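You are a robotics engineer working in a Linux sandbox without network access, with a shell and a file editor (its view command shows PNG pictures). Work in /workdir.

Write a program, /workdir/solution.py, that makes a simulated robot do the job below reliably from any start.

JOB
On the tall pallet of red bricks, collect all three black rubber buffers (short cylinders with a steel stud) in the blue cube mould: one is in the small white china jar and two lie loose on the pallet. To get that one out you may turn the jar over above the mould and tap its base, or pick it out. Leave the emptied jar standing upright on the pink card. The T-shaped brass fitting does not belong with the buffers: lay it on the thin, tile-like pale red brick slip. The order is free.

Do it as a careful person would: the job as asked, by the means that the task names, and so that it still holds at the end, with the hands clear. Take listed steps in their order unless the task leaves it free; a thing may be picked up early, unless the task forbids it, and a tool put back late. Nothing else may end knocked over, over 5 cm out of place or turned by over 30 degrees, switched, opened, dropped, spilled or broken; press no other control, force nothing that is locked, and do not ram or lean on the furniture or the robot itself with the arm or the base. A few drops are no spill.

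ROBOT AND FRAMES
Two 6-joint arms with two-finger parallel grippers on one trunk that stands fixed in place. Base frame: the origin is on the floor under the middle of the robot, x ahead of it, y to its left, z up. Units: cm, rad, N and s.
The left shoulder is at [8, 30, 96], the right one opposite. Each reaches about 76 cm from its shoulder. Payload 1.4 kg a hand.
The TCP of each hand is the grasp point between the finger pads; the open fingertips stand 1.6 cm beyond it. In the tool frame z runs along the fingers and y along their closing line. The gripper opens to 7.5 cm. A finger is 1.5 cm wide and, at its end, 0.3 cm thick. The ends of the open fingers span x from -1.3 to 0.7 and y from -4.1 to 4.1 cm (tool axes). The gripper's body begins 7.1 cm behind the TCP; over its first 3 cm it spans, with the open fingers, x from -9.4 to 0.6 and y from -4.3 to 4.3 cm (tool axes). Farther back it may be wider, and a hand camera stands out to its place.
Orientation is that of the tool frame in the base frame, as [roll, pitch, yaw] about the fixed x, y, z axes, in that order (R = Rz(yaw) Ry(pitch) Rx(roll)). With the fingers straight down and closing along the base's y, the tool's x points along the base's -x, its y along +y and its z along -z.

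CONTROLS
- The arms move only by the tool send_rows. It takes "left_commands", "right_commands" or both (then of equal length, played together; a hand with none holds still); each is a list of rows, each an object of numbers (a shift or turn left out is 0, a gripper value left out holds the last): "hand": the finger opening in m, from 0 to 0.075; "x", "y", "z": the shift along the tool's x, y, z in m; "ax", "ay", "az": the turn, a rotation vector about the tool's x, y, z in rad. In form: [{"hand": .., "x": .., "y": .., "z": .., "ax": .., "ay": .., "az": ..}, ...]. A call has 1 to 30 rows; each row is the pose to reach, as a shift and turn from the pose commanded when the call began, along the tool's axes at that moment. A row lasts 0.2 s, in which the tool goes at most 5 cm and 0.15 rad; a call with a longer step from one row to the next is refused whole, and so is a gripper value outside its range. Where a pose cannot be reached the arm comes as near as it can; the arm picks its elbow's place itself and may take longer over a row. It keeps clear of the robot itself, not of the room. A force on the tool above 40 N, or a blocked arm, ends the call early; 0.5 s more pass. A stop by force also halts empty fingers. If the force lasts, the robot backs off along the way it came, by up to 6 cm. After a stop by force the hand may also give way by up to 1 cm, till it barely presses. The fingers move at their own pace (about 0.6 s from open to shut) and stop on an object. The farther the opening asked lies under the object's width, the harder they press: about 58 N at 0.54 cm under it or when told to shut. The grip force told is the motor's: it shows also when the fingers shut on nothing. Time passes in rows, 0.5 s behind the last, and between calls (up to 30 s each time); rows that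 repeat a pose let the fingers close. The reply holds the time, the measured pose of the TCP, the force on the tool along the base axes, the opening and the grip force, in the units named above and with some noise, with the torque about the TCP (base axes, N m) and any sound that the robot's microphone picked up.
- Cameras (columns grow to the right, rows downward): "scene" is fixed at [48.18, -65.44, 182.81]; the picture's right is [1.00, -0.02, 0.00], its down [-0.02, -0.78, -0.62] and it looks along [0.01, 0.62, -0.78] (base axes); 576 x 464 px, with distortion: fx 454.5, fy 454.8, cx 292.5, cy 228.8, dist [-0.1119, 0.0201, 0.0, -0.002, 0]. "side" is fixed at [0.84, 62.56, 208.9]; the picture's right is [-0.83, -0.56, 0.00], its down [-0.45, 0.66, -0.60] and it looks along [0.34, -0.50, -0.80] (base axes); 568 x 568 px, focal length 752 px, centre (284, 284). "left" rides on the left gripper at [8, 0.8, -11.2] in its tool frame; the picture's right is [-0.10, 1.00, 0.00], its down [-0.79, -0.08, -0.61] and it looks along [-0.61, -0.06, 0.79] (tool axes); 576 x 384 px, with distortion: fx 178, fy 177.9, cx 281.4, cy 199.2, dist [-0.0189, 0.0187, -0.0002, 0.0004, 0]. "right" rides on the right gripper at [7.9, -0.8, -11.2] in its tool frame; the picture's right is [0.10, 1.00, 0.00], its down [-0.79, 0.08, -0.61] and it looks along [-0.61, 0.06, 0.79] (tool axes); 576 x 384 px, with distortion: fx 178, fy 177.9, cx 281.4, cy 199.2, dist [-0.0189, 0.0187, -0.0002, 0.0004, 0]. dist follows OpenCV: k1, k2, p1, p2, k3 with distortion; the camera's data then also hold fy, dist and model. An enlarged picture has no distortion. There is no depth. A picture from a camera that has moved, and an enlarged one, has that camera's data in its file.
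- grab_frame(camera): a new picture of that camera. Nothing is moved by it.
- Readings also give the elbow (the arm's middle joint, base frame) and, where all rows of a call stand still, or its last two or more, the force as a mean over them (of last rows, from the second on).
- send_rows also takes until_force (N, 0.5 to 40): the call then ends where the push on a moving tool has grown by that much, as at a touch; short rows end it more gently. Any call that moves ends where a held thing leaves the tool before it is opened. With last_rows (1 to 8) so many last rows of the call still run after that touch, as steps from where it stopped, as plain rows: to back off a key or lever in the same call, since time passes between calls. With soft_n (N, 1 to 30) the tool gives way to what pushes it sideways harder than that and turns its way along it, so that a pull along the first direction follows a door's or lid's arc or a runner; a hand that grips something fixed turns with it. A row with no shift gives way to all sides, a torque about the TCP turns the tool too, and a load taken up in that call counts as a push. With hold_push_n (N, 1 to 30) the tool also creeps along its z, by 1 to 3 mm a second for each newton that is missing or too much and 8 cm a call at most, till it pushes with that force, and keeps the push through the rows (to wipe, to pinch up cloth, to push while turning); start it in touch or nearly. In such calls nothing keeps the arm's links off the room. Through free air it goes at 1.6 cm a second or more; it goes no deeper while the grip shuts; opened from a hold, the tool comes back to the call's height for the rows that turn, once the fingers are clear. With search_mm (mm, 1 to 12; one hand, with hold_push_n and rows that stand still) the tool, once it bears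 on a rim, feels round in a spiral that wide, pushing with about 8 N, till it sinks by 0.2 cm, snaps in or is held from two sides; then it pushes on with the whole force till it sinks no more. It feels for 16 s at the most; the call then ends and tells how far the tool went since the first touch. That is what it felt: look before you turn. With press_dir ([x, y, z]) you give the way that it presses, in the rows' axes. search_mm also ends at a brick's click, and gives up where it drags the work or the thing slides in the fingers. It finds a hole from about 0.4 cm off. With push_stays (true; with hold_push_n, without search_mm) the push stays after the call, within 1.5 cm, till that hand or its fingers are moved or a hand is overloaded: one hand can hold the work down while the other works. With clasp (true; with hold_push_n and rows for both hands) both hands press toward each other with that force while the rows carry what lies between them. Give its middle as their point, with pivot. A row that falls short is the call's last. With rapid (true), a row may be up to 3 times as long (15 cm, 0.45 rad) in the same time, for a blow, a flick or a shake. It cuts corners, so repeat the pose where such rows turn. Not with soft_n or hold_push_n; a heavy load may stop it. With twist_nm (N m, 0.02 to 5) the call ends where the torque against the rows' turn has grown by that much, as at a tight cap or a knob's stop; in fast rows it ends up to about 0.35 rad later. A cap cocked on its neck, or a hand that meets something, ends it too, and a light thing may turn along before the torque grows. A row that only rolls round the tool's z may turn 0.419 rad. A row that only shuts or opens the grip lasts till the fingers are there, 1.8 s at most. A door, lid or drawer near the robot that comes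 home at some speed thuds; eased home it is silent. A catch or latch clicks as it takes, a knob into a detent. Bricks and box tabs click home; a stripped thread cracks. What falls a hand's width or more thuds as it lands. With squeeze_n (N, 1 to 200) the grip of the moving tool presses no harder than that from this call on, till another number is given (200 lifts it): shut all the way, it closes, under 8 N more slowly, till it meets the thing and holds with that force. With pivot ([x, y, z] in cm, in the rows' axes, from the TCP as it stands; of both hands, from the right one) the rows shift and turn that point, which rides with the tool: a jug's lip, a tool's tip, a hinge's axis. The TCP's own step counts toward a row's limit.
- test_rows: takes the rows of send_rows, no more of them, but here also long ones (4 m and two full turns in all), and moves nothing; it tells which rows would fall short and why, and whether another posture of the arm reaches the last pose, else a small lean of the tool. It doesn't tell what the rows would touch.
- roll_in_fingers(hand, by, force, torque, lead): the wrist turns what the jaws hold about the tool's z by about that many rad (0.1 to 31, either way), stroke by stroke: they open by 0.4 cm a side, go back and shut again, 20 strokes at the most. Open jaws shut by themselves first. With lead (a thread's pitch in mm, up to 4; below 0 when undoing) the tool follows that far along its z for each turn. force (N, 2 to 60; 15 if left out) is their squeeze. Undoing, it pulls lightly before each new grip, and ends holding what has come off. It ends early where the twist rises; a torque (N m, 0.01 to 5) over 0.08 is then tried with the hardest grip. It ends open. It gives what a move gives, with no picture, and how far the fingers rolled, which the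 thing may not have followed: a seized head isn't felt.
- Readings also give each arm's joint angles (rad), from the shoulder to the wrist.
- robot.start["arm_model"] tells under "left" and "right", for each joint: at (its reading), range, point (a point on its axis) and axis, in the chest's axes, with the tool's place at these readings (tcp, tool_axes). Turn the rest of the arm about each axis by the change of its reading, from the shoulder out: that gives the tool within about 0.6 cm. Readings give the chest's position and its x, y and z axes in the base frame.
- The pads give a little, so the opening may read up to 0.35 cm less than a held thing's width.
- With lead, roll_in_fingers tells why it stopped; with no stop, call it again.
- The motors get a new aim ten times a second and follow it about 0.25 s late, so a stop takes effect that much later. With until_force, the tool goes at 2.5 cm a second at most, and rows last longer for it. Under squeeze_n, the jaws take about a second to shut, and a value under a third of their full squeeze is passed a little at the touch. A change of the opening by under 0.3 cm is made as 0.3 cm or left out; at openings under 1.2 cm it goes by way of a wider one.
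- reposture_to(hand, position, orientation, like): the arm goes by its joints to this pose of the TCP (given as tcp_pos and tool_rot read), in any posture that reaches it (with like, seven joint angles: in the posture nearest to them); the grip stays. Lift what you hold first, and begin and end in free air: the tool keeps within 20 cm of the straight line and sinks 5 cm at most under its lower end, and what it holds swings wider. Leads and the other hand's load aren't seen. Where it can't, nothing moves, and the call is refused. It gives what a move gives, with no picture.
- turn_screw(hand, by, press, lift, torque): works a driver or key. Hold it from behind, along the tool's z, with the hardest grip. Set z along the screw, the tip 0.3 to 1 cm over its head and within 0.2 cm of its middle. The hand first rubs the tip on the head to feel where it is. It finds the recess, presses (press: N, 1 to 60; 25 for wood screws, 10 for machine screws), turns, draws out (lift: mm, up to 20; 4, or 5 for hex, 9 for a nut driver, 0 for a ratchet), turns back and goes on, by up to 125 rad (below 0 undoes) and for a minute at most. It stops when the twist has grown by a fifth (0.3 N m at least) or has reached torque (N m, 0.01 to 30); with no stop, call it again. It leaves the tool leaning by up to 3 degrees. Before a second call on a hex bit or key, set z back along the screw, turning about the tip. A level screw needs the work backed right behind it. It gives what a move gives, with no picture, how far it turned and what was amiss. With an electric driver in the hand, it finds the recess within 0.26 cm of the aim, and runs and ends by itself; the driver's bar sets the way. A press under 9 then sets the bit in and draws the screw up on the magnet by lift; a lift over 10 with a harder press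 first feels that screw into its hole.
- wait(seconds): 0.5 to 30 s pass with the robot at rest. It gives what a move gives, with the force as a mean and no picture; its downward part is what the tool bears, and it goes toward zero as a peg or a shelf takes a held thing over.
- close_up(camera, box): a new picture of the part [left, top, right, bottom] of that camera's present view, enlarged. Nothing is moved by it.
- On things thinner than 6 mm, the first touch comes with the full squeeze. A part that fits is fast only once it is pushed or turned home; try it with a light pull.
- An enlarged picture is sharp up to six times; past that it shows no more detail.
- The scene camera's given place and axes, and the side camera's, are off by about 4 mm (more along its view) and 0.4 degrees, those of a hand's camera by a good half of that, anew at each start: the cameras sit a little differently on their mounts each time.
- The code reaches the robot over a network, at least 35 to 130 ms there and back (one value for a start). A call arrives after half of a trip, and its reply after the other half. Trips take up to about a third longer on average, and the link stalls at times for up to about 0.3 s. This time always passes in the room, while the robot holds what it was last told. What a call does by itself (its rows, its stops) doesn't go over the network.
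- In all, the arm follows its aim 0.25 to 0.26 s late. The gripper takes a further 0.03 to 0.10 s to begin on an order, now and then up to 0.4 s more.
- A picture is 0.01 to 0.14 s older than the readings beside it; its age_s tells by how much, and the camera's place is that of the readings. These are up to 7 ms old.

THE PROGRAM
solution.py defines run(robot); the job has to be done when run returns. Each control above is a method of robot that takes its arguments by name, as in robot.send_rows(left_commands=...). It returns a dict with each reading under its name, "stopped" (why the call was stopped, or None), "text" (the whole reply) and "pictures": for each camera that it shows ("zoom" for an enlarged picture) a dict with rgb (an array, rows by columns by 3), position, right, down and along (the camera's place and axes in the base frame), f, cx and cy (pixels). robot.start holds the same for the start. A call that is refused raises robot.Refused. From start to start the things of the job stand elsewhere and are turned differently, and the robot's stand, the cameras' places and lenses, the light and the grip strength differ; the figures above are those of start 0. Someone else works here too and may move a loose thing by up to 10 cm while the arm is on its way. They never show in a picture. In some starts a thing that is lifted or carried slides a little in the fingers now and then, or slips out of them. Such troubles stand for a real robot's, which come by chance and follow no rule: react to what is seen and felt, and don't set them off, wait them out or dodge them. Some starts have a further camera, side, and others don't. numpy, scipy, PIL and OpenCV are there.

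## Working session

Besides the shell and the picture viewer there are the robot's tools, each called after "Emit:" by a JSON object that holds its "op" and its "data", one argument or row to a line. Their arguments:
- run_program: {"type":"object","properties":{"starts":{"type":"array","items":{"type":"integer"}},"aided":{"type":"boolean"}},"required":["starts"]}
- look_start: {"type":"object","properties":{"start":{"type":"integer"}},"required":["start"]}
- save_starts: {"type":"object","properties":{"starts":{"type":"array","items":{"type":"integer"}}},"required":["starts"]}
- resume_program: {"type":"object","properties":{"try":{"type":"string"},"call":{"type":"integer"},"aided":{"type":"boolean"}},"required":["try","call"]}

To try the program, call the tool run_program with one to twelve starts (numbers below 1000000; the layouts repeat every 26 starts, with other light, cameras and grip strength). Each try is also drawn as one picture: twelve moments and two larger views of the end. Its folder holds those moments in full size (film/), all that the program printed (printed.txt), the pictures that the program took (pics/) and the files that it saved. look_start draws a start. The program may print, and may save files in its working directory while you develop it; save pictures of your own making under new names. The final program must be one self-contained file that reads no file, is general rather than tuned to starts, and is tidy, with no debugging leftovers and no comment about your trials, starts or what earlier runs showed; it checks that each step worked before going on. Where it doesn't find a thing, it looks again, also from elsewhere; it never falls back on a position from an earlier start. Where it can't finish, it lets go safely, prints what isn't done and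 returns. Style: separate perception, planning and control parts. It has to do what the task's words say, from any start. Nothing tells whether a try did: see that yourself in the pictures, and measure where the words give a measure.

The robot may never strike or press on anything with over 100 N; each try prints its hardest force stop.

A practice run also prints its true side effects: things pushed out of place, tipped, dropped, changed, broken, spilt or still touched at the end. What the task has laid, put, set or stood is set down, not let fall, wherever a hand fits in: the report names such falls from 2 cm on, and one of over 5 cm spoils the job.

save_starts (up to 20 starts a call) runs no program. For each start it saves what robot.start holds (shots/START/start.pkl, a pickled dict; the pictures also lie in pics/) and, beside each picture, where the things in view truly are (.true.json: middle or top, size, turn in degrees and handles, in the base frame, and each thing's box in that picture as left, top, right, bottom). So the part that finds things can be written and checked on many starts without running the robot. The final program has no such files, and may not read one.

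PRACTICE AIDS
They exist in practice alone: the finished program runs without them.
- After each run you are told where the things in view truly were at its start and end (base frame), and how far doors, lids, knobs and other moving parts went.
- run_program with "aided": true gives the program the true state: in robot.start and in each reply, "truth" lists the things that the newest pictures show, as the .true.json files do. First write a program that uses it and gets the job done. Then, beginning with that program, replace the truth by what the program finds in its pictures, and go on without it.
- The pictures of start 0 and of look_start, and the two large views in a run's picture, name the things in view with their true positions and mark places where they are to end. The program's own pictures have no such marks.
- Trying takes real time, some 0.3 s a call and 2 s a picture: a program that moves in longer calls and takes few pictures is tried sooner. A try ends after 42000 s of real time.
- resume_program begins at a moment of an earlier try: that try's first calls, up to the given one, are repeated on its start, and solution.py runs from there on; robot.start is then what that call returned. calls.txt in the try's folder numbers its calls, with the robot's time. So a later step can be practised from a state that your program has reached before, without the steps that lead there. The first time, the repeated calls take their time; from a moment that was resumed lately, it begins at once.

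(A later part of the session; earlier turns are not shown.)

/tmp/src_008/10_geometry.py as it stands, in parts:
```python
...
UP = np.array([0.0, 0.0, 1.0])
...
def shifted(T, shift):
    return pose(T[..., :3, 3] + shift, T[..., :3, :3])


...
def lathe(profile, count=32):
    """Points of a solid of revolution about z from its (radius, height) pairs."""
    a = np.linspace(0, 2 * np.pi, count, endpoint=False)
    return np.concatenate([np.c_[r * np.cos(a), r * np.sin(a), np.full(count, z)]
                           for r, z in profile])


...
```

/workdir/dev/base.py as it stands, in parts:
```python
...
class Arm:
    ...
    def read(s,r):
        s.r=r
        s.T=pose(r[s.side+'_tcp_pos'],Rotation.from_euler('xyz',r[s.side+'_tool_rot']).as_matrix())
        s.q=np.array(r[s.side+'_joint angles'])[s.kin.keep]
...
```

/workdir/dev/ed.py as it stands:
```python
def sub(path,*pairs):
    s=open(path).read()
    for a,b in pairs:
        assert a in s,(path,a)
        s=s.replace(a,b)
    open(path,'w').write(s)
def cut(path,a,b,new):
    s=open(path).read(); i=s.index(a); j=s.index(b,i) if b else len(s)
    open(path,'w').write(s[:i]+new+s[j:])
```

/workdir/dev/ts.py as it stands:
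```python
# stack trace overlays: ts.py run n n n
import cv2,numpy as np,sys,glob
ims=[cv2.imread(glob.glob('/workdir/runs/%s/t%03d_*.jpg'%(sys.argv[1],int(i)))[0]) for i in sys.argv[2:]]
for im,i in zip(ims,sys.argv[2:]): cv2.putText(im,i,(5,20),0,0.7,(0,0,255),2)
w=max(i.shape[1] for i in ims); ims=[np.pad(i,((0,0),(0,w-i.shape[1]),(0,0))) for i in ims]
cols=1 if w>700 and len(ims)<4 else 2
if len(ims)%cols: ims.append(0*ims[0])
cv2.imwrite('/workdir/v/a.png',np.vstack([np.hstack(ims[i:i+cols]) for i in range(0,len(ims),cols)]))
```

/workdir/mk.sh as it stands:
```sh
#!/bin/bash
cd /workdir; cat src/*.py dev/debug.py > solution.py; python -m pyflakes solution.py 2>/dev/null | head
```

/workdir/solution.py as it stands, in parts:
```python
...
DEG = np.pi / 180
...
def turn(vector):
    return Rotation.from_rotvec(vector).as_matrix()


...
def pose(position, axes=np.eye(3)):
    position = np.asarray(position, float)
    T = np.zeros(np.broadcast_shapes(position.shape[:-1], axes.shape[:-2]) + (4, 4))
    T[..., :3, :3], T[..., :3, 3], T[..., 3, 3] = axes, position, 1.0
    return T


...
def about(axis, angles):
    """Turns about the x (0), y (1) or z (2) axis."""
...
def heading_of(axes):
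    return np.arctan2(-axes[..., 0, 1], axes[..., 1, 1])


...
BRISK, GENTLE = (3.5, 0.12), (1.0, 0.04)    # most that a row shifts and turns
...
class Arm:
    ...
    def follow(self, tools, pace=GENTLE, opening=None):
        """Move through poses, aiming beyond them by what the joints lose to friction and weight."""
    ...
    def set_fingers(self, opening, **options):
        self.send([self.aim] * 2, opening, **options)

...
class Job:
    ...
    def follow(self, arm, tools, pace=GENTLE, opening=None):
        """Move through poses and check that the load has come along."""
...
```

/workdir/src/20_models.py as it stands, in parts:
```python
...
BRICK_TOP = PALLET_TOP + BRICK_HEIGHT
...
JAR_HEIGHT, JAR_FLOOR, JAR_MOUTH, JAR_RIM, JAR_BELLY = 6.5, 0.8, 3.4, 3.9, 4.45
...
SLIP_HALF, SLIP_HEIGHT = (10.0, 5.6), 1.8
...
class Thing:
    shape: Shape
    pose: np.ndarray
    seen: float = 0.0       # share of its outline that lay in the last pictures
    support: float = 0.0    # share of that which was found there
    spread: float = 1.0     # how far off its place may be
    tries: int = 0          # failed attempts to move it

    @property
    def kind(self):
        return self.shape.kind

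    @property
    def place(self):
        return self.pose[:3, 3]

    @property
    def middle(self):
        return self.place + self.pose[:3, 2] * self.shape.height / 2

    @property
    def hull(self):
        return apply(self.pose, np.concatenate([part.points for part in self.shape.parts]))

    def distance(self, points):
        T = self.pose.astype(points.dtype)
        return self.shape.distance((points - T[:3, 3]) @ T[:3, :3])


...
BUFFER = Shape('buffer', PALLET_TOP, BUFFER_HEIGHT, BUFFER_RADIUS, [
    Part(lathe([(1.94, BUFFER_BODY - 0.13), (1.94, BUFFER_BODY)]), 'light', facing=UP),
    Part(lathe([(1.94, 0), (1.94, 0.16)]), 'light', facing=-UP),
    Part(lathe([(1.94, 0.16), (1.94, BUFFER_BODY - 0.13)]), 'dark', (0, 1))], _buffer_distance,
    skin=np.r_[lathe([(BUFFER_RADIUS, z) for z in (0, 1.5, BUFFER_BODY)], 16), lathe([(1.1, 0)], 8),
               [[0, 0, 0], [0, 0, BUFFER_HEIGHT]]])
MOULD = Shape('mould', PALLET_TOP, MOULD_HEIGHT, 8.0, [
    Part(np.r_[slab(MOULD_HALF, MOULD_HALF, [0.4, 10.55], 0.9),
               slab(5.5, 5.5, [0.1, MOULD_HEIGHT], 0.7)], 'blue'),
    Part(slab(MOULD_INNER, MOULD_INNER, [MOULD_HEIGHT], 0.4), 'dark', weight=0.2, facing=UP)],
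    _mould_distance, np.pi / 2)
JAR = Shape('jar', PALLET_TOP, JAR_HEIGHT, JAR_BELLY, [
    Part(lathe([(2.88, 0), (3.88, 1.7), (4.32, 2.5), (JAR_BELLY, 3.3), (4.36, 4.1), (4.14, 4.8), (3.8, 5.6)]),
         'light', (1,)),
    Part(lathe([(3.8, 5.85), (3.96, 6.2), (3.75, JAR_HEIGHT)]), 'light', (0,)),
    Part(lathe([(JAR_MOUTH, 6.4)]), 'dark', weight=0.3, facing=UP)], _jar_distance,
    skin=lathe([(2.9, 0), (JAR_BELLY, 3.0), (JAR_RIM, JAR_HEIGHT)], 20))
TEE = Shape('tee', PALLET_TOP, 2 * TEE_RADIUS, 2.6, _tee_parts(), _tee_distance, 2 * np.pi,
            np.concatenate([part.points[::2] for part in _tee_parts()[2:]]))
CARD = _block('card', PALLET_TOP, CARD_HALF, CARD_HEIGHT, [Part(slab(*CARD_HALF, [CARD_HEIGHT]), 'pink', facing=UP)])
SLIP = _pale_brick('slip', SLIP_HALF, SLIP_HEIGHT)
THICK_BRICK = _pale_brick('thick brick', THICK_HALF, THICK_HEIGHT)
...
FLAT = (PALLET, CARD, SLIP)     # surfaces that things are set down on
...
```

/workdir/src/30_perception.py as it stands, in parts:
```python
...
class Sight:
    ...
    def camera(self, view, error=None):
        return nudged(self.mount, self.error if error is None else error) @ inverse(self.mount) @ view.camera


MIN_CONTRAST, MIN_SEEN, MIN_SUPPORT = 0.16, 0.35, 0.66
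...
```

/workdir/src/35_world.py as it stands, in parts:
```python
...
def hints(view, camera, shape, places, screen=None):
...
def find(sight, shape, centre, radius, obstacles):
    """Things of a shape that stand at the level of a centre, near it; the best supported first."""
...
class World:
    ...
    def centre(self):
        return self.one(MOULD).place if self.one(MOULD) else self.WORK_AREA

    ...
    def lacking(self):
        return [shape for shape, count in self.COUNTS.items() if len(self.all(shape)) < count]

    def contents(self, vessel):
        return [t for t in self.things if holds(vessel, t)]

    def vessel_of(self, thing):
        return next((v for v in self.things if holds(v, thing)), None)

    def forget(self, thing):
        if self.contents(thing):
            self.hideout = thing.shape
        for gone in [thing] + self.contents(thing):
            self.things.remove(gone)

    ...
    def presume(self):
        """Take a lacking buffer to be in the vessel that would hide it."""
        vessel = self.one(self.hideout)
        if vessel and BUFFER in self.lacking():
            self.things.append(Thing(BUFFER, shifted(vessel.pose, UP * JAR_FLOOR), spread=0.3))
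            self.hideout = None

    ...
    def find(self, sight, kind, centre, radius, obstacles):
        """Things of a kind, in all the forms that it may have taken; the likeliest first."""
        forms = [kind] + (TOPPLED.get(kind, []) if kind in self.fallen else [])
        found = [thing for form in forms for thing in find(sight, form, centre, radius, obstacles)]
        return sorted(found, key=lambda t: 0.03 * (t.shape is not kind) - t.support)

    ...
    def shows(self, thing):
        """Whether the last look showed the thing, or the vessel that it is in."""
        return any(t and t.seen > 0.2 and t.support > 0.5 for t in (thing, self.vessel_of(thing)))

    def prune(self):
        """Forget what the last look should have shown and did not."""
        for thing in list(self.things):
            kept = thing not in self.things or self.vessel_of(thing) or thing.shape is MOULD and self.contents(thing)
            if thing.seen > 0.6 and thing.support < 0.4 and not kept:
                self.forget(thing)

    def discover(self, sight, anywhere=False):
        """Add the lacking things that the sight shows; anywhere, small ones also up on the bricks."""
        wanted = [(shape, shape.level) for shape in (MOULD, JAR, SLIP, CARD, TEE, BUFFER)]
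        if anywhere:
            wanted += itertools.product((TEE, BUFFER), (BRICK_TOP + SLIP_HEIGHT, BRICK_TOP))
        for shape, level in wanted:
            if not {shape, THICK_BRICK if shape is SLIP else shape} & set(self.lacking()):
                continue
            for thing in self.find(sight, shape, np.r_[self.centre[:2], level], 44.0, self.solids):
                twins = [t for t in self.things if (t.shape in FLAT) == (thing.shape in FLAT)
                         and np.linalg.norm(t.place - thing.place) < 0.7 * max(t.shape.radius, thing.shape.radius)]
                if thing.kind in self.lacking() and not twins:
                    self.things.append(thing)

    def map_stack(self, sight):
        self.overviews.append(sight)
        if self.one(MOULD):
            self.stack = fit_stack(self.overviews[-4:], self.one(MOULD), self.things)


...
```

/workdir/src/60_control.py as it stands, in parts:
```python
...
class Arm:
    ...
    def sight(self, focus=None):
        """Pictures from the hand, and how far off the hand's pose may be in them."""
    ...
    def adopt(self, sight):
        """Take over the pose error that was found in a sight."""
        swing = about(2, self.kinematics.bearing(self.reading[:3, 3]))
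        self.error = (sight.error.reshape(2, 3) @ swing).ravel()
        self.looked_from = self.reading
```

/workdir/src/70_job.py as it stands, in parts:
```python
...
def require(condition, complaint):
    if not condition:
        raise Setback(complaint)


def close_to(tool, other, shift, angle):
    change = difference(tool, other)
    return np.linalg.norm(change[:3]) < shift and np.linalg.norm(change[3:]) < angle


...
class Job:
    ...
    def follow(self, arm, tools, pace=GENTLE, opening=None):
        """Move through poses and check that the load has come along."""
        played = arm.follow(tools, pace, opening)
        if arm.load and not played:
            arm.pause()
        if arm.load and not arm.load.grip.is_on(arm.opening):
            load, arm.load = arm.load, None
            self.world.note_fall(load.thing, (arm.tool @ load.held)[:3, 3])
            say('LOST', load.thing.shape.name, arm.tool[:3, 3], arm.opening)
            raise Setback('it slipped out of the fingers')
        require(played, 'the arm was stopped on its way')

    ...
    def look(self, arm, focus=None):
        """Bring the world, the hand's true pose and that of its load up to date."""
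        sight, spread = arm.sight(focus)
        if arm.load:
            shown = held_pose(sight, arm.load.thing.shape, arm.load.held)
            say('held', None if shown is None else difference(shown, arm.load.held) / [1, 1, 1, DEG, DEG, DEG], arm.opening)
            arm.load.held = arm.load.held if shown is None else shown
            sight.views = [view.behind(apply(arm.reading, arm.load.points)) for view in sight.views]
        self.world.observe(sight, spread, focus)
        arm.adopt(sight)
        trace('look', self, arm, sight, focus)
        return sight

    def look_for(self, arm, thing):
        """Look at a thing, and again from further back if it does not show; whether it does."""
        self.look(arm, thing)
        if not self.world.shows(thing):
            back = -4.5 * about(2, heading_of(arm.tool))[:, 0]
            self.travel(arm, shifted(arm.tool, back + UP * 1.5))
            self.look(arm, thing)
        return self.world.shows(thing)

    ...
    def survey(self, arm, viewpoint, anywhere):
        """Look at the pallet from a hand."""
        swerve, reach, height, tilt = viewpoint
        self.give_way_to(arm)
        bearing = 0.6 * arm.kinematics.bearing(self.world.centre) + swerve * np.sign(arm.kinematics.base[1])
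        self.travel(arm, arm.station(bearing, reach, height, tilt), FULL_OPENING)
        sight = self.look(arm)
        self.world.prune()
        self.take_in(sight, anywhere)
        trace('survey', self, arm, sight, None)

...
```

View /workdir/v/a.png

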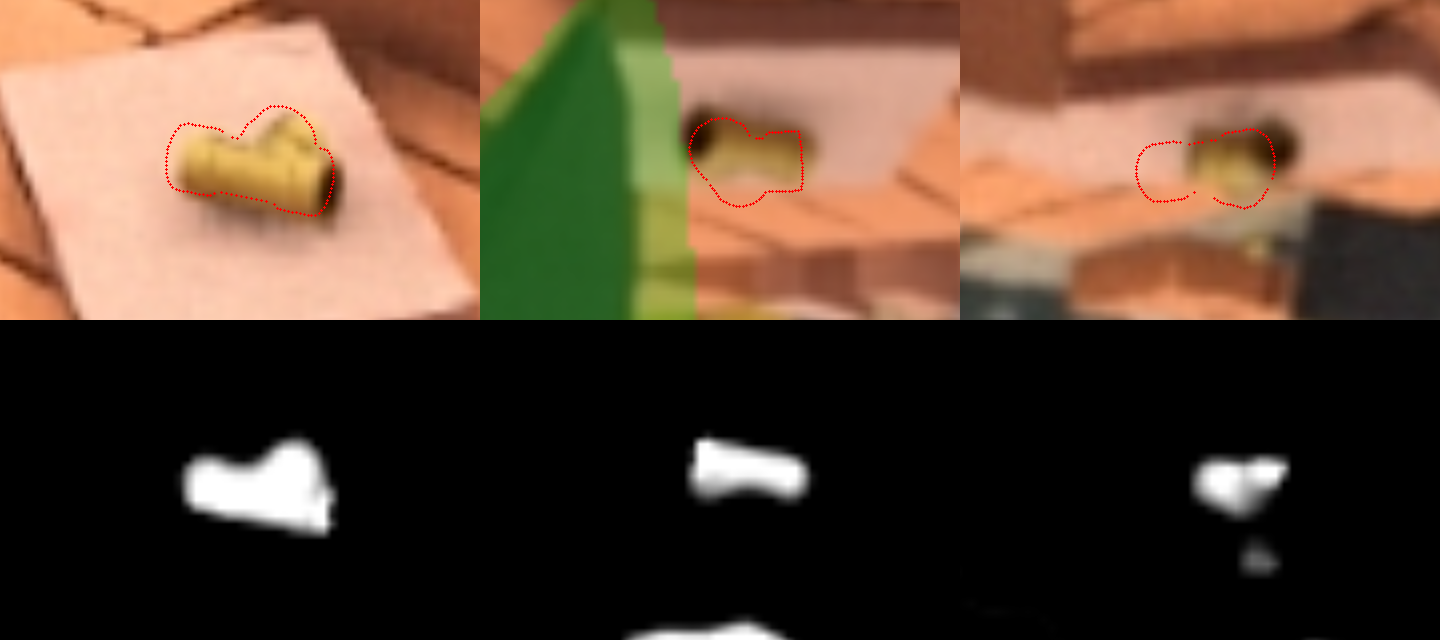

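```bash
cd /workdir && cat > /tmp/e.py <<'E'
exec(open('dev/ed.py').read())
cut('src/35_world.py',"    def prune(self):","    def discover(",'''    def prune(self, sight):
        """Forget what the sight should have shown, but shows neither in outline nor in colour."""
        view = sight.views[0]
        for thing in list(self.things):
            kept = thing not in self.things or self.vessel_of(thing) or thing.shape is MOULD and self.contents(thing)
            if thing.seen > 0.6 and thing.support < 0.4 and not kept:
                around = thing.place + lathe([(0.3, 0), (1.2, 0)], 6)
                if thing.kind is not TEE or hints(view, sight.camera(view), TEE, around).max() < 0.3:
                    self.forget(thing)

''')
sub('src/70_job.py',("        self.world.prune()\n        self.take_in","        self.world.prune(sight)\n        self.take_in"),
("        self.look(arm, thing)\n        self.world.prune()\n","        self.world.prune(self.look(arm, thing))\n"))
E
python /tmp/e.py; ./mk.sh; grep -v "^      miss\|^   send" runs/011_start25/trace.txt | sed 's/err \[[^]]*\]//' | cut -c1-200 | head -28; grep -B12 -A8 "out of reach" runs/011_start15/trace.txt | cut -c1-330; python dev/ts.py 011_start25 1 3 5 12
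```

```text
#1 overview None None mou:1.0/0.86 jar:0.8/0.88 sli:1.0/0.98 thi:1.0/0.80 car:0.5/0.90 tee:1.0/0.98 buf:1.0/0.95 buf:1.0/0.95 
#2 look l tcp [ 41.6  21.7 115.9]  mou:1.0/0.93 jar:0.8/0.88 sli:0.8/0.96 thi:0.5/0.75 tee:1.0/0.98 buf:1.0/0.87 buf:1.0/0.90 
#3 survey l tcp [ 41.6  21.7 115.9]  mou:1.0/0.93 jar:0.8/0.88 sli:0.8/0.96 thi:0.5/0.75 tee:1.0/0.98 buf:1.0/0.87 buf:1.0/0.90 
#4 look r tcp [ 38.3 -16.1 115.3]  mou:0.6/0.88 jar:1.0/0.88 sli:0.7/0.93 thi:0.5/0.64 buf:0.6/0.85 
#5 survey r tcp [ 38.3 -16.1 115.3]  mou:0.6/0.88 jar:1.0/0.88 sli:0.7/0.93 thi:0.5/0.64 buf:0.6/0.85 
lacking []
choose buffer [51.09 -2.11 95.3 ] left 1 cost 5.9 [ 8.46 32.65  1.3 ]
#6 look l tcp [ 50.6  -1.9 108.6]  jar:1.0/0.94 sli:1.0/0.84 thi:0.3/0.27 car:0.2/0.00 *buf:0.3/0.84 [51.11 -2.03 95.3 ]
refined 5.3 3.3 [ 6.75 31.64  1.34]
#7 look l tcp [ 50.2  -1.7 103.3]  jar:0.7/0.95 sli:0.4/0.92 car:0.2/0.00 *buf:0.2/0.76 [51.15 -2.01 95.3 ]
#8 look l tcp [ 50.8  -1.7 100.4]  jar:0.7/0.99 sli:0.3/0.91 car:0.2/0.00 [51.16 -2.04 95.3 ]
at grip, off [0.08 0.05 0.  ]
gripped 0.61
release cost 2.1 [ 2.41 -1.85 16.05  2.93 -3.    0.15 -0.06  2.34]
held [ 0.09 -0.06  0.07  0.04  4.45  0.77] 0.61
#9 look l tcp [ 49.5  13.1 111.7]  *mou:0.5/0.87 jar:0.5/0.84 sli:0.3/0.75 thi:0.6/0.43 buf:1.0/0.77 [51.43 11.94 94.5 ]
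release cost 1.7 [ 2.56 -2.4  12.51 -0.03 -3.41  0.14 -0.1   2.12]
held None 0.61
#10 look l tcp [ 52.7  10.9 102.8]  *mou:0.7/0.97 jar:0.6/0.91 thi:0.3/0.93 tee:0.5/0.96 buf:0.9/0.72 [51.41 12.05 94.5 ]
at release, off [ 0.03 -0.19 -0.06] 0.61
#11 look l tcp [ 50.3  12.3 112.4]  mou:0.4/0.83 jar:0.5/0.84 sli:0.7/0.96 thi:0.6/0.39 buf:1.0/0.75 [54.07  9.4  95.3 ]
choose jar [51.12 -2.1  94.5 ] left 0 cost 1031.5 [-21.59  30.61   2.44]
SETBACK transfer no hand gets at the jar
choose jar [51.12 -2.1  94.5 ] left 0 cost 1031.5 [-21.59  30.61   2.44]
SETBACK transfer no hand gets at the jar
choose buffer [54.33 37.78 94.5 ] left 0 cost 4.0 [-9.19 32.05  1.38]
#12 look l tcp [ 53.6  37.5 108.3]  mou:0.2/0.92 sli:0.7/0.86 tee:1.0/0.99 buf:1.0/0.95 *buf:1.0/0.95 [54.32 37.61 94.5 ]
refined 4.0 0.4 [-9.37 32.89  1.42]
release cost 2.6 [ 3.9   0.23 11.98 31.29 -7.41  0.01  0.59  0.07]
   send 132 t=386.7 rows 6 l aim-read [ 0.23 -0.15  0.36 -0.53 -1.23 -0.27] F [-14.3, 8.0, -7.4] w 4.58 41.7   
      miss [ 0.   -0.18 -0.31  0.39  0.55 -0.26]
held [-0.45  0.12  0.62 -1.74 -5.6  -0.98] 4.58
#42 look l tcp [ 64.6  -3.2 111.1] err [-0.5  0.1 -0.8  0.3  0.3  0.3] *sli:0.4/1.00 thi:0.1/1.00 [ 71.28  -6.41 105.7 ]
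   send 135 t=388.9 rows 7 l aim-read [-0.    0.09 -0.16 -0.16  0.64 -0.18] F [4.2, -2.0, 2.6] w 4.58 41.9   
      miss [ 0.37 -0.12  0.69 -0.97 -1.81  0.22]
at release, off [ 0.45 -0.16  0.54] 4.58
   send 136 t=390.0 rows 2 l aim-read [-0.15  0.03 -1.01  0.82  1.57 -0.04] F [-2.8, 1.6, -0.3] w 4.58 42.1   
      miss [ 0.08  0.    0.56 -0.76 -0.58 -0.21]
corrected, off [ 0.16 -0.04  0.41]
   send 137 t=391.2 rows 2 l aim-read [-0.02  0.06 -0.9   0.64  1.28 -0.01] F [1.0, -0.9, -0.3] w 6.98 0.1   
   send 138 t=393.8 rows 11 l aim-read [-0.74  0.25  2.29 -0.37 -0.85 -0.18] F [2.4, -0.2, -1.8] w 6.98 0.1 NOT ARRIVED  left hand out of reach, approached as far as the arm can: row 10 (row 10: the arm is stretched; short by 0.6 cm and 0.0 rad)
      miss [ 0.35 -0.16 -2.08  1.07  0.96  0.27]
SETBACK place the arm was stopped on its way
   send 139 t=395.8 rows 11 l aim-read [-1.36  0.64  2.36  0.29  0.62  0.26] F [1.6, -1.0, 0.7] w 6.98 0.0 NOT ARRIVED  left hand out of reach, approached as far as the arm can: row 7 (row 7: the arm is stretched; short by 1.1 cm and 0.0 rad)
      miss [ 0.97 -0.63 -1.68 -0.82 -1.05 -0.25]
SETBACK transfer the arm was stopped on its way
   send 140 t=399.9 rows 18 l aim-read [ 0.09 -0.09 -0.41 -0.34  0.76 -0.23] F [3.7, -1.5, 3.9] w 6.98 0.0   
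      miss [-0.43  0.06  0.29  0.27 -0.47  0.  ]
#43 overview None None sli:1.0/0.98 thi:1.0/0.77 mou:1.0/0.08 car:0.7/0.38 jar:1.0/0.87 buf:0.4/0.00 buf:0.1/0.00 tee:1.0/0.73 
   send 142 t=403.2 rows 8 l aim-read [ 0.6  -0.13 -0.33  0.02  0.46  0.06] F [-2.3, 1.7, -2.4] w 7.49 0.1   
      miss [-0.21 -0.3  -0.25  0.1   0.46  0.1 ]
#44 look l tcp [ 39.2  17.8 116.8] err [-1.1 -0.3  0.2  0.   0.5  0.8] sli:0.6/0.87 thi:0.5/0.72 mou:1.0/0.92 car:0.7/0.97 jar:1.0/0.73 tee:0.5/0.33 
```

View /workdir/v/a.png

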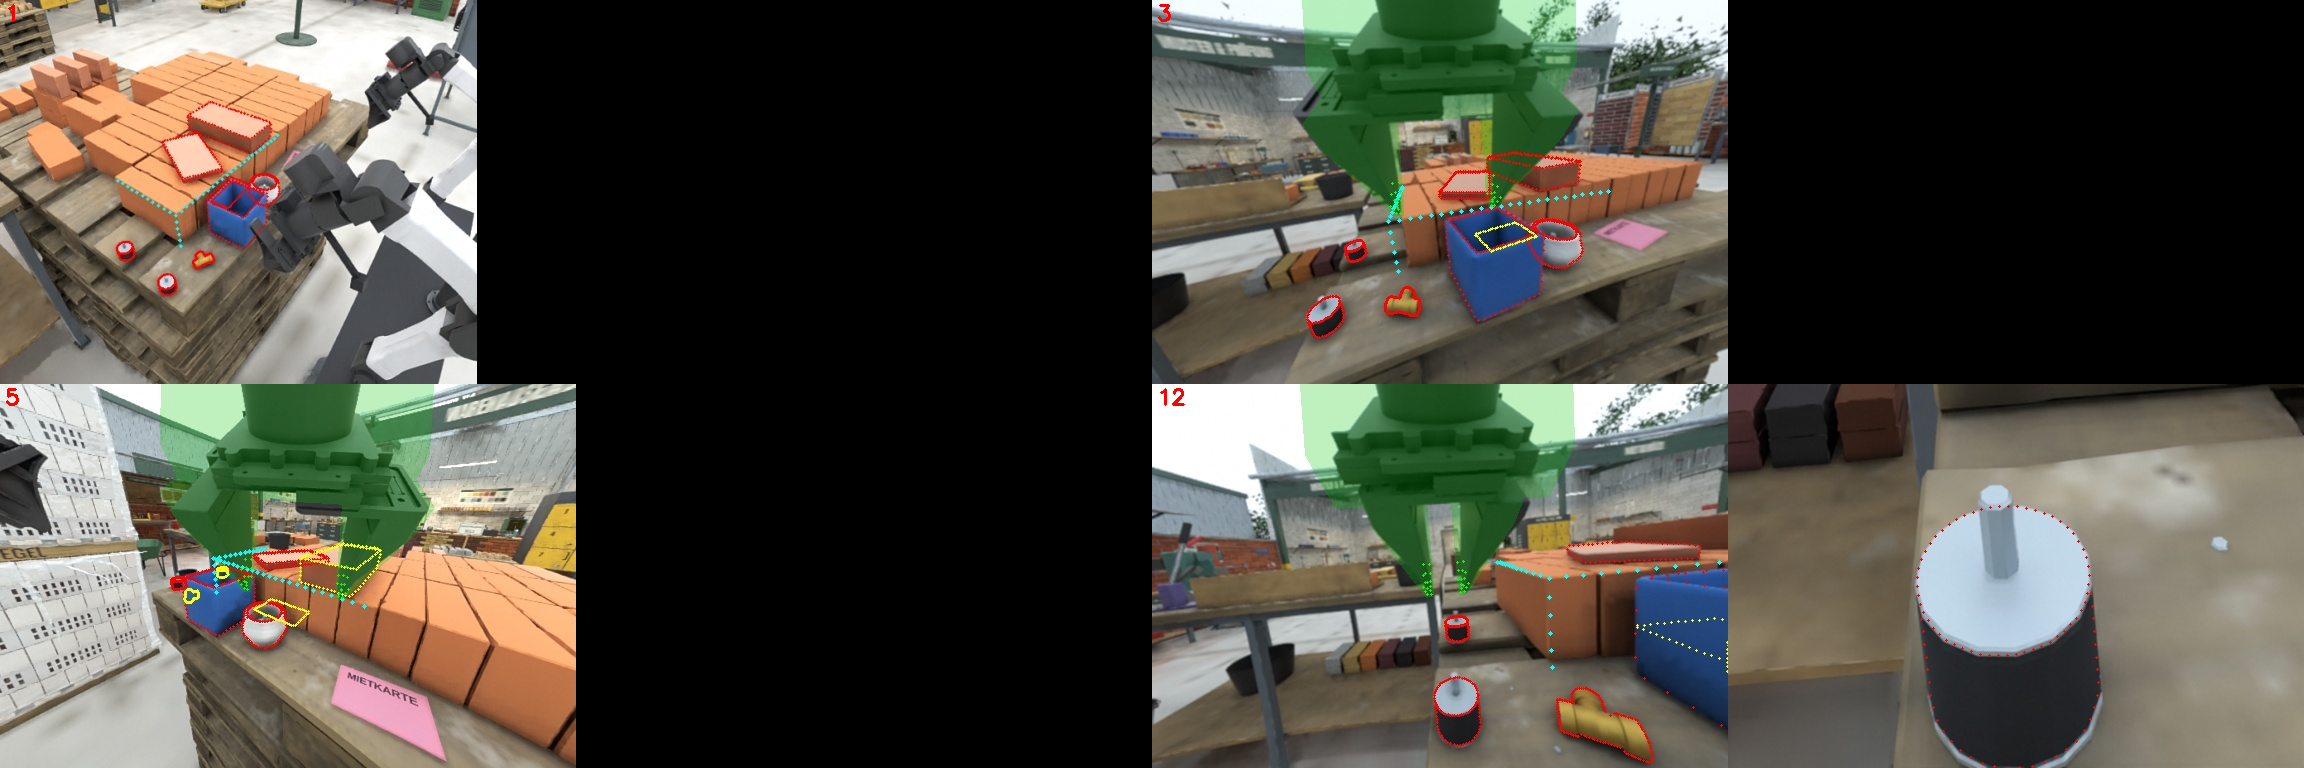

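```bash
cd /workdir && cat > /tmp/e.py <<'E'
exec(open('dev/ed.py').read())
sub('src/20_models.py',("    tries: int = 0          # failed attempts to move it\n","    sure: bool = False      # whether a hand has seen it again since it was found\n    tries: int = 0          # failed attempts to move it\n"))
cut('src/35_world.py',"    def discover(","    def map_stack",'''    def add(self, thing):
        """Take in a thing if one of its kind is lacking and its place is free."""
        twins = [t for t in self.things if (t.shape in FLAT) == (thing.shape in FLAT)
                 and np.linalg.norm(t.place - thing.place) < 0.7 * max(t.shape.radius, thing.shape.radius)]
        if thing.kind in self.lacking() and not twins:
            self.things.append(thing)

    def discover(self, sight, anywhere=False):
        """Add the lacking things that the sight shows; anywhere, small ones also up on the bricks.

        Unsure things that it does not show give way to those that it does.
        """
        unsure = [t for t in self.things if not (t.sure or self.shows(t))]
        self.things = [t for t in self.things if t not in unsure]
        wanted = [(shape, shape.level) for shape in (MOULD, JAR, SLIP, CARD, TEE, BUFFER)]
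        if anywhere:
            wanted += itertools.product((TEE, BUFFER), (BRICK_TOP + SLIP_HEIGHT, BRICK_TOP))
        for shape, level in wanted:
            if {shape, THICK_BRICK if shape is SLIP else shape} & set(self.lacking()):
                for thing in self.find(sight, shape, np.r_[self.centre[:2], level], 44.0, self.solids + unsure):
                    self.add(thing)
        for thing in unsure:
            self.add(thing)

''')
sub('src/35_world.py',("shifted(vessel.pose, UP * JAR_FLOOR), spread=0.3))","shifted(vessel.pose, UP * JAR_FLOOR), spread=0.3, sure=True))"))
sub('src/70_job.py',("        arm.adopt(sight)\n","        arm.adopt(sight)\n        for thing in self.world.things:\n            thing.sure |= thing.seen > MIN_SEEN and thing.support > MIN_SUPPORT\n"),
("        require(played, 'the arm was stopped on its way')","        require(played or close_to(arm.tool, tools[-1], 2.5, 0.2), 'the arm was stopped on its way')"))
E
python /tmp/e.py; cat dev/d1.py dev/d3.py
```

```text
exec(open('/workdir/dev/lib.py').read())
ims=[];cam=sys.argv[1]
for n in map(int,sys.argv[2:]):
    st=start_of(n); T=true_things(start_truth(n)); pic=st['pictures'][cam]
    v=View(pic,white_balance(pic['rgb'])); s=Sight([v],v.camera); t0=time.time()
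    W=World(); W.discover(s); W.map_stack(s); W.discover(s); out=[]
    for f in W.things:
        d=min([np.linalg.norm(f.place-t.place) for t in T if t.shape is f.shape]+[99])
        out.append('%s%s %.2f'%('' if d<2.5 or f.shape is THICK_BRICK else '!!',f.shape.name[:4],f.support))
    print(n,'%.0fs'%(time.time()-t0),'  '.join(out),'LACK',[x.name for x in W.lacking() if x is not BUFFER or len(W.all(BUFFER))<2])
    im=draw(s,v,W.things)
    if W.stack:
        P=apply(W.stack.pose,np.array([[22,0,11.2],[0,0,11.2],[0,-45,11.2],[0,0,11.2],[0,0,0]]))
        cv2.polylines(im,[v.project(P)[0].astype(np.int32)],False,(0,255,0),1)
    ims.append(im)
mont(ims[:9],3,'v/a.png',sys.argv[2:])
# detection test on logged wide looks: d3.py shape run run ...
exec(open('/workdir/dev/lib.py').read())
shape=SHAPES[sys.argv[1]]; sup=[]
for d in sys.argv[2:]:
    S=states(d); o=[]
    for n in S:
        W,s,sp,f=S[n]()
        if f is not None or not W.things: continue
        W.observe(s,sp)
        T=[t for t in true_things(s.truth) if t.shape is shape and not (W.one(MOULD) and holds(W.one(MOULD),t)) and not(W.one(JAR) and holds(W.one(JAR),t))]
        W.things=[t for t in W.things if t.shape is not shape and not (shape is JAR and t.shape is BUFFER)]
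        F=find(s,shape,np.r_[W.centre[:2],T[0].place[2] if T and shape is TEE else shape.level],44.0,W.solids); r=[]
        for t in T:
            m=[x for x in F if np.linalg.norm(x.place-t.place)<2.5]
            if m: r.append('%.2f'%m[0].support); F=[x for x in F if x not in m]; sup.append(m[0].support)
            else:
                b=best_fit(s,guesses(s.views[0],s.camera(s.views[0]),s.views[0].screen,shape,t.place),W.solids)
                if b and b.seen>0.5: r.append('MISS%d(%.1f/%.2f)'%(n,b.seen,b.support))
        r+=['FALSE%d(%s%.2f)'%(n,x.shape.name if x.shape is not shape else '',x.support) for x in F if x.shape is not THICK_BRICK]
        if r: o.append(s.cam[:2]+':'+','.join(r))
    print(d,' '.join(o))
print(len(sup),np.percentile(sup,[5,25,50]))
```

```bash
cd /workdir && cat > dev/sab.py <<'E'

# ---- development only: let things fall on purpose ----
_SAB = ['jar', 'buffer', 'tee']
_pick = Job.pick
def pick(self, arm, thing, grip, choice):
    loose = self.world.vessel_of(thing) is None
    _pick(self, arm, thing, grip, choice)
    name = thing.shape.name
    if arm.load and loose and name in _SAB:
        _SAB.remove(name)
        T = arm.tool; mid = (T @ arm.load.held)[:3, 3] + UP * thing.shape.height / 2
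        if name == 'jar':
            arm.follow([shifted(T, -UP * 1.5)])
        else:
            axis = about(2, heading_of(T))[:, 0]
            def rolled(a): return pose(mid) @ pose([0, 0, 0], turn(axis * a)) @ pose(-mid) @ T
            arm.follow([rolled(-a * DEG) for a in (20, 40, 62)], BRISK)
            if name == 'buffer': arm.follow([shifted(arm.tool, -UP * 3.5)])
        arm.set_fingers(grip.opening); arm.follow([shifted(arm.tool, UP * 4)]); arm.follow([shifted(T, UP * 2)], BRISK); arm.set_fingers(0.0)
        self.follow(arm, [arm.tool])
Job.pick = pick
E
./mk.sh; cat dev/sab.py >> solution.py
```

```text
(no output)
```

Emit:
{"op": "run_program", "data": {
  "starts": [25,11,23,19],
  "aided": true
}}

```text
start 25: the program ran to its end; ended at 588 s after 188 calls; force stops 0; side effects: brass tee was dropped, not set down; picture: runs/012_start25/film.png
truly, at the start (base frame, cm): rubber buffer middle [51.2, -1.4, 97.7], turned 87.0 degrees; empty cube mould middle [51.4, 12.3, 99.9], turned 91.0 degrees; rubber buffer middle [54.0, 37.8, 96.9], turned 170.0 degrees; rubber buffer middle [69.6, 36.0, 96.9], turned 179.0 degrees; sugar bowl middle [51.2, -1.4, 97.7], turned 87.0 degrees; index card middle [50.6, -23.7, 94.6], turned -83.0 degrees; brass tee middle [52.3, 26.9, 95.5], turned -117.0 degrees; brick slip middle [71.6, 5.8, 106.6], turned 148.0 degrees; facing brick middle [68.6, -31.3, 100.1], turned 176.0 degrees; facing brick middle [68.5, -38.0, 100.1], turned 176.0 degrees; facing brick middle [69.3, -24.8, 100.1], turned 176.0 degrees; facing brick middle [68.0, -44.5, 100.1], turned 176.0 degrees; facing brick middle [69.4, -18.1, 100.0], turned 176.0 degrees; facing brick middle [72.1, 21.4, 100.0],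 turned 177.0 degrees; facing brick middle [67.7, -51.1, 100.1], turned 177.0 degrees; facing brick middle [69.8, -11.6, 100.1], turned 176.0 degrees
truly, at the end (base frame, cm): rubber buffer middle [54.1, 9.3, 97.7], turned 128.0 degrees; empty cube mould middle [51.4, 12.3, 99.9], turned 91.0 degrees; rubber buffer middle [55.9, 32.4, 96.5], turned -163.0 degrees; rubber buffer middle [53.7, 13.7, 97.7], turned 175.0 degrees; sugar bowl middle [50.2, -23.7, 98.0], turned 56.0 degrees; index card middle [50.6, -23.7, 94.6], turned -83.0 degrees; brass tee middle [51.9, 25.9, 95.5], turned -80.0 degrees; brick slip middle [71.6, 5.8, 106.6], turned 148.0 degrees; facing brick middle [68.6, -31.3, 100.1], turned 176.0 degrees; facing brick middle [68.5, -38.0, 100.1], turned 176.0 degrees; facing brick middle [68.0, -44.5, 100.1], turned 176.0 degrees; facing brick middle [69.3, -24.8, 100.1], turned 176.0 degrees; facing brick middle [67.7, -51.1, 100.1], turned 177.0 degrees; facing brick middle [69.4, -18.1, 100.0], turned 176.0 degrees; facing brick middle [70.1, -11.1, 108.5], turned 178.0 degrees
pick: it slipped out of the fingers
transfer: the jar is not in its place
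pick: it slipped out of the fingers
transfer: the buffer is not in its place
transfer: no hand gets at the buffer
pick: it is not where it was
transfer: the buffer is not in its place
transfer: no hand gets at the buffer
pick: it is not where it was
transfer: the buffer is not in its place
transfer: no hand gets at the buffer
pick: it is not where it was
transfer: the buffer is not in its place
transfer: no hand gets at the buffer
pick: it is not where it was
transfer: the buffer is not in its place
pick: it slipped out of the fingers
transfer: the tee is not in its place
Not done: tee not found, buffer not found

start 11: the program ran to its end; ended at 699 s after 203 calls; force stops 0; side effects: none; picture: runs/012_start11/film.png
truly, at the start (base frame, cm): rubber buffer middle [50.3, -12.9, 97.7], turned 95.0 degrees; empty cube mould middle [47.6, -0.1, 99.9], turned 9.0 degrees; rubber buffer middle [45.3, 25.7, 96.9], turned 173.0 degrees; rubber buffer middle [53.4, 25.1, 96.9], turned -130.0 degrees; sugar bowl middle [50.3, -12.9, 97.7], turned 95.0 degrees; index card middle [51.1, -28.7, 94.6], turned -70.0 degrees; brass tee middle [44.6, 15.5, 95.5], turned 113.0 degrees; brick slip middle [69.5, -2.6, 106.6], turned 157.0 degrees; facing brick middle [67.6, 12.8, 100.0], turned -175.0 degrees; facing brick middle [70.9, -26.6, 100.0], turned -175.0 degrees; facing brick middle [70.3, -20.2, 100.1], turned -175.0 degrees; facing brick middle [71.9, -33.2, 100.1], turned -175.0 degrees; facing brick middle [67.9, 6.2, 100.0], turned -175.0 degrees; facing brick middle [72.1, -39.8, 100.1], turned -175.0 degrees; facing brick middle [69.9, -13.5, 100.1], turned -175.0 degrees
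truly, at the end (base frame, cm): rubber buffer middle [49.5, 1.3, 97.7], turned 85.0 degrees; empty cube mould middle [47.6, -0.1, 99.9], turned 9.0 degrees; rubber buffer middle [48.0, 21.2, 96.5], turned -99.0 degrees; rubber buffer middle [53.4, 25.1, 96.9], turned -130.0 degrees; sugar bowl middle [51.2, -28.7, 98.0], turned 90.0 degrees; index card middle [51.1, -28.7, 94.6], turned -70.0 degrees; brass tee middle [64.9, -1.9, 108.5], turned -176.0 degrees; brick slip middle [69.5, -2.6, 106.6], turned 157.0 degrees; facing brick middle [70.5, -19.6, 108.5], turned -173.0 degrees; facing brick middle [70.9, -26.6, 100.0], turned -175.0 degrees; facing brick middle [71.9, -33.2, 100.1], turned -175.0 degrees; facing brick middle [70.3, -20.2, 100.1], turned -175.0 degrees; facing brick middle [72.1, -39.8, 100.1], turned -175.0 degrees; facing brick middle [69.9, -13.5, 100.1], turned -175.0 degrees
pick: it slipped out of the fingers
transfer: the jar is not in its place
pick: it slipped out of the fingers
transfer: the buffer is not in its place
transfer: no hand gets at the buffer
pick: there is no room for the hand
transfer: the buffer is not in its place
pick: it has been moved
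transfer: the buffer is not in its place
transfer: no hand gets at the buffer
pick: it is not where it was
transfer: the tee is not in its place
pick: it slipped out of the fingers
transfer: the tee is not in its place
pick: it has been moved
transfer: the tee is not in its place
pick: it has been moved
transfer: the tee is not in its place
transfer: no hand gets at the buffer
transfer: no hand gets at the buffer
transfer: no hand gets at the buffer
transfer: no hand gets at the buffer
Not done: buffer not in its place, buffer not in its place

start 23: the program ran to its end; ended at 636 s after 193 calls; force stops 0; side effects: brass tee tipped; brass tee on the floor; brass tee was dropped, not set down; picture: runs/012_start23/film.png
truly, at the start (base frame, cm): rubber buffer middle [52.1, -14.5, 97.7], turned 89.0 degrees; empty cube mould middle [51.9, 0.5, 99.9], turned 89.0 degrees; rubber buffer middle [55.3, 25.0, 96.9], turned -111.0 degrees; rubber buffer middle [69.3, 24.6, 96.9], turned 138.0 degrees; sugar bowl middle [52.1, -14.5, 97.7], turned 89.0 degrees; index card middle [50.7, -30.3, 94.6], turned 131.0 degrees; brass tee middle [48.4, 16.4, 95.5], turned -163.0 degrees; brick slip middle [72.3, -6.4, 106.6], turned 151.0 degrees; facing brick middle [71.0, -30.5, 100.0], turned 179.0 degrees; facing brick middle [71.1, -24.0, 100.1], turned 179.0 degrees; facing brick middle [71.2, -37.1, 100.1], turned 179.0 degrees; facing brick middle [70.7, -43.7, 100.1], turned 179.0 degrees; facing brick middle [71.5, -17.3, 100.1], turned 179.0 degrees
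truly, at the end (base frame, cm): rubber buffer middle [54.6, 3.3, 97.7], turned 95.0 degrees; empty cube mould middle [51.9, 0.5, 99.9], turned 89.0 degrees; rubber buffer middle [63.9, 26.1, 94.4], turned -94.0 degrees; rubber buffer middle [54.2, -2.2, 97.7], turned 124.0 degrees; sugar bowl middle [50.6, -30.3, 98.0], turned 46.0 degrees; index card middle [50.7, -30.3, 94.6], turned 131.0 degrees; brass tee middle [2.8, -164.5, 1.6], turned 65.0 degrees; brick slip middle [72.3, -6.4, 106.6], turned 151.0 degrees; facing brick middle [71.4, -23.4, 108.5], turned -179.0 degrees; facing brick middle [71.0, -30.5, 100.0], turned 179.0 degrees; facing brick middle [71.2, -37.1, 100.1], turned 179.0 degrees; facing brick middle [70.7, -43.7, 100.1], turned 179.0 degrees; facing brick middle [71.1, -24.0, 100.1], turned 179.0 degrees
pick: it slipped out of the fingers
transfer: the jar is not in its place
pick: it slipped out of the fingers
transfer: the buffer is not in its place
pick: it has been moved
transfer: the buffer is not in its place
pick: it is not where it was
transfer: the buffer is not in its place
pick: it is not where it was
transfer: the buffer is not in its place
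pick: the fingers missed it
transfer: the buffer is not in its place
pick: it is not where it was
transfer: the buffer is not in its place
pick: it slipped out of the fingers
transfer: the tee is not in its place
Not done: tee not found, buffer not found

start 19: the program ran to its end; ended at 917 s after 286 calls; force stops 0; side effects: brass tee tipped; picture: runs/012_start19/film.png
truly, at the start (base frame, cm): rubber buffer middle [53.3, -11.8, 97.7], turned 94.0 degrees; empty cube mould middle [51.7, 3.1, 99.9], turned 94.0 degrees; rubber buffer middle [49.6, 25.0, 96.9], turned 94.0 degrees; rubber buffer middle [57.9, 23.2, 96.9], turned 94.0 degrees; sugar bowl middle [53.3, -11.8, 97.7], turned 94.0 degrees; index card middle [54.3, -24.7, 94.6], turned 94.0 degrees; brass tee middle [50.6, 16.1, 95.5], turned 94.0 degrees; brick slip middle [72.6, -1.8, 106.6], turned 156.0 degrees; facing brick middle [73.7, -25.8, 100.0], turned -176.0 degrees
truly, at the end (base frame, cm): rubber buffer middle [53.9, 5.5, 97.7], turned 113.0 degrees; empty cube mould middle [51.8, 2.9, 99.9], turned 94.0 degrees; rubber buffer middle [53.6, 22.1, 96.5], turned -27.0 degrees; rubber buffer middle [55.0, 0.6, 97.7], turned 103.0 degrees; sugar bowl middle [54.4, -24.7, 98.0], turned 88.0 degrees; index card middle [54.3, -24.7, 94.6], turned 94.0 degrees; brass tee middle [68.8, -0.8, 108.5], turned 82.0 degrees; brick slip middle [72.6, -1.8, 106.6], turned 156.0 degrees
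pick: it slipped out of the fingers
transfer: the jar is not in its place
pick: it slipped out of the fingers
transfer: the buffer is not in its place
transfer: no hand gets at the buffer
pick: it has been moved
transfer: the buffer is not in its place
pick: it has been moved
transfer: the buffer is not in its place
pick: the fingers missed it
transfer: the buffer is not in its place
pick: it slipped out of the fingers
transfer: the tee is not in its place
pick: the fingers missed it
transfer: the buffer is not in its place
pick: the fingers missed it
transfer: the buffer is not in its place
pick: the fingers missed it
transfer: the buffer is not in its place
pick: it has been moved
transfer: the buffer is not in its place
pick: it has been moved
transfer: the buffer is not in its place
pick: the fingers missed it
transfer: the buffer is not in its place
Not done: buffer not found
```

```bash
cd /workdir; for s in 19 11; do echo == $s; grep -v "^      miss\|^   send" runs/012_start$s/trace.txt | sed 's/err \[[^]]*\]//; s/\(mou\|sli\|thi\|car\|jar\):[0-9./]* //g' | cut -c1-170 | awk '/LOST buffer/{f=1} f' | head -42; done
```

```text
== 19
LOST buffer [ 47.41  25.06 109.16] 0.0
SETBACK pick it slipped out of the fingers
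SETBACK transfer the buffer is not in its place
#29 overview None None tee:0.5/0.98 buf:0.8/0.93 buf:0.9/0.86 buf1:0.4/0.68 
#30 look l tcp [ 40.   18.1 116.4]  tee:1.0/0.96 buf:0.9/0.84 buf1:1.0/0.77 
#31 survey l tcp [ 40.   18.1 116.4]  tee:1.0/0.96 buf:0.9/0.84 buf1:1.0/0.77 
#32 look r tcp [ 38.8 -17.  116.3]  tee:0.4/1.00 buf:0.1/0.17 buf1:0.5/0.71 
#33 survey r tcp [ 38.8 -17.  116.3]  tee:0.4/1.00 buf:0.1/0.17 buf1:0.5/0.71 
lacking []
choose buffer1 [52.07 22.91 94.5 ] left 7 cost 22.6 [10.75 29.43  1.28]
SETBACK transfer no hand gets at the buffer
choose buffer1 [52.07 22.91 94.5 ] left 7 cost 22.6 [10.75 29.43  1.28]
#34 look l tcp [ 51.   23.5 105.5]  tee:1.0/0.99 buf:0.9/0.83 *buf1:1.0/0.62 [52.32 23.04 94.5 ]
refined 21.7 1.6 [ 9.97 35.87  1.33]
#35 look l tcp [51.4 23.1 99.2]  tee:1.0/1.00 buf:0.6/0.79 *buf1:1.0/0.89 [52.62 22.98 94.5 ]
#36 look l tcp [52.8 22.6 97.8]  tee:1.0/1.00 buf:0.8/0.37 *buf1:0.4/0.96 [58.01 27.08 94.5 ]
SETBACK pick it has been moved
SETBACK transfer the buffer is not in its place
choose buffer [57.17 23.44 94.5 ] left 0 cost 11.0 [-1.57 39.26  1.95]
#37 look l tcp [ 56.   24.  108.4]  *buf:0.8/0.83 buf1:0.6/0.29 [57.1  23.28 94.5 ]
refined 11.0 7.4 [-3.73 37.07  1.83]
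#38 look l tcp [ 56.5  23.4 102.2]  tee:1.0/0.97 *buf1:1.0/0.86 buf:0.8/0.92 [52.71 21.31 94.5 ]
SETBACK pick it has been moved
SETBACK transfer the buffer is not in its place
choose buffer1 [52.71 21.31 94.5 ] left 4 cost 21.7 [-0.59 38.15  0.86]
#39 look l tcp [ 52.   21.  106.3]  tee:0.9/0.99 *buf1:1.0/0.77 buf:0.7/0.90 [52.82 21.27 94.5 ]
refined 23.6 3.7 [-0.55 38.16  0.86]
#40 look l tcp [52.1 21.1 99.5]  tee:1.0/1.00 *buf1:1.0/0.91 buf:0.4/0.80 [52.71 21.34 94.5 ]
#41 look l tcp [52.2 21.4 96.7]  tee:1.0/0.99 *buf1:1.0/0.95 buf:0.3/0.84 [52.66 21.37 94.5 ]
at grip, off [ 0.1   0.07 -0.03]
gripped 4.3
SETBACK pick the fingers missed it
SETBACK transfer the buffer is not in its place
choose tee [50.24 16.07 94.5 ] left 1 cost 4.0 [21.42 49.1   1.27]
#42 look l tcp [ 49.2  15.6 105.7]  *tee:1.0/0.98 buf1:1.0/0.90 buf:0.4/0.83 [50.29 16.1  94.5 ]
refined 4.6 1.3 [-0.15 49.88  0.74]
#43 look l tcp [49.4 16.  99.2]  *tee:1.0/1.00 buf1:0.8/0.89 buf:0.1/1.00 [50.3 16.1 94.5]
#44 look l tcp [49.6 16.  96.3]  *tee:1.0/0.98 buf1:0.3/1.00 [50.31 16.1  94.5 ]
at grip, off [ 0.05 -0.07 -0.08]
gripped 4.62
LOST tee [ 49.27  15.91 106.85] 0.0
SETBACK pick it slipped out of the fingers
== 11
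LOST buffer [ 44.36  25.1  110.05] 0.0
SETBACK pick it slipped out of the fingers
SETBACK transfer the buffer is not in its place
#29 overview None None tee:1.0/0.84 buf:1.0/0.93 buf1:1.0/0.68 
#30 look l tcp [ 39.3  16.5 116.2]  tee:1.0/0.97 buf:1.0/0.91 buf1:1.0/0.94 
#31 survey l tcp [ 39.3  16.5 116.2]  tee:1.0/0.97 buf:1.0/0.91 buf1:1.0/0.94 
#32 look r tcp [ 40.6 -17.5 115.7]  tee:0.7/0.73 buf:0.8/0.86 buf:0.1/1.00 buf1:0.5/0.93 
#33 survey r tcp [ 40.6 -17.5 115.7]  tee:0.7/0.73 buf:0.8/0.86 buf:0.1/1.00 buf1:0.5/0.93 
lacking []
choose buffer1 [47.95 18.77 94.5 ] left 6 cost 26.7 [ 5.11 18.    2.28]
SETBACK transfer no hand gets at the buffer
choose buffer1 [47.95 18.77 94.5 ] left 6 cost 26.7 [ 5.11 18.    2.28]
#34 look l tcp [ 47.5  18.  105.4]  tee:1.0/0.99 buf:1.0/0.91 *buf1:1.0/0.90 [47.84 19.16 94.5 ]
refined 33.8 10.3 [-6.11  0.82  2.43]
SETBACK pick there is no room for the hand
SETBACK transfer the buffer is not in its place
choose buffer [53.7  24.52 94.5 ] left 0 cost 5.7 [18.77 43.57  0.11]
#35 look l tcp [ 53.2  24.4 108. ]  *buf:1.0/0.96 [53.68 24.5  94.5 ]
refined 5.6 0.3 [18.76 43.48  0.16]
#36 look l tcp [ 53.   24.5 102.1]  *buf:1.0/0.95 buf1:0.7/0.98 [53.65 24.45 94.5 ]
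#37 look l tcp [53.3 24.4 99.5]  tee:0.1/1.00 *buf1:0.9/0.99 buf1:0.8/0.97 [46.14 19.59 94.5 ]
SETBACK pick it has been moved
SETBACK transfer the buffer is not in its place
choose buffer1 [46.14 19.59 94.5 ] left 4 cost 158.2 [-37.95   0.74   1.88]
SETBACK transfer no hand gets at the buffer
choose tee [45.44 15.13 94.5 ] right 1 cost 17.9 [ 2.65 48.17  2.44]
#38 look r tcp [ 43.8  12.3 104.9]  *tee:1.0/0.50 buf1:0.6/0.25 buf1:0.6/0.20 [45.44 15.13 94.5 ]
SETBACK pick it is not where it was
SETBACK transfer the tee is not in its place
#39 overview None None buf:1.0/0.93 buf1:1.0/0.39 tee:0.9/0.95 
#40 look l tcp [ 39.2  16.6 116.3]  buf:1.0/0.90 buf1:1.0/0.90 tee:1.0/0.98 
#41 survey l tcp [ 39.2  16.6 116.3]  buf:1.0/0.90 buf1:1.0/0.90 tee:1.0/0.98 
#42 look r tcp [ 42.6 -15.6 115.7]  buf:1.0/0.88 buf:0.3/0.79 buf1:0.7/0.78 tee:0.7/0.95 
#43 survey r tcp [ 42.6 -15.6 115.7]  buf:1.0/0.88 buf:0.3/0.79 buf1:0.7/0.78 tee:0.7/0.95 
lacking []
choose tee [45.32 15.12 94.5 ] right 1 cost 7.7 [ 7.22 49.13  1.  ]
#44 look r tcp [ 45.   15.2 104. ]  buf:0.7/0.48 buf1:0.9/0.66 *tee:1.0/0.97 [45.27 15.17 94.5 ]
refined 11.9 9.1 [ 2.93 49.15  0.99]
#45 look r tcp [44.3 14.7 99.5]  buf1:0.7/0.75 *tee:1.0/0.97 [45.34 15.18 94.5 ]
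#46 look r tcp [44.7 14.8 96.3]  buf1:0.3/0.94 *tee:1.0/0.99 [45.37 15.24 94.5 ]
at grip, off [ 0.07 -0.21 -0.03]
gripped 4.64
```

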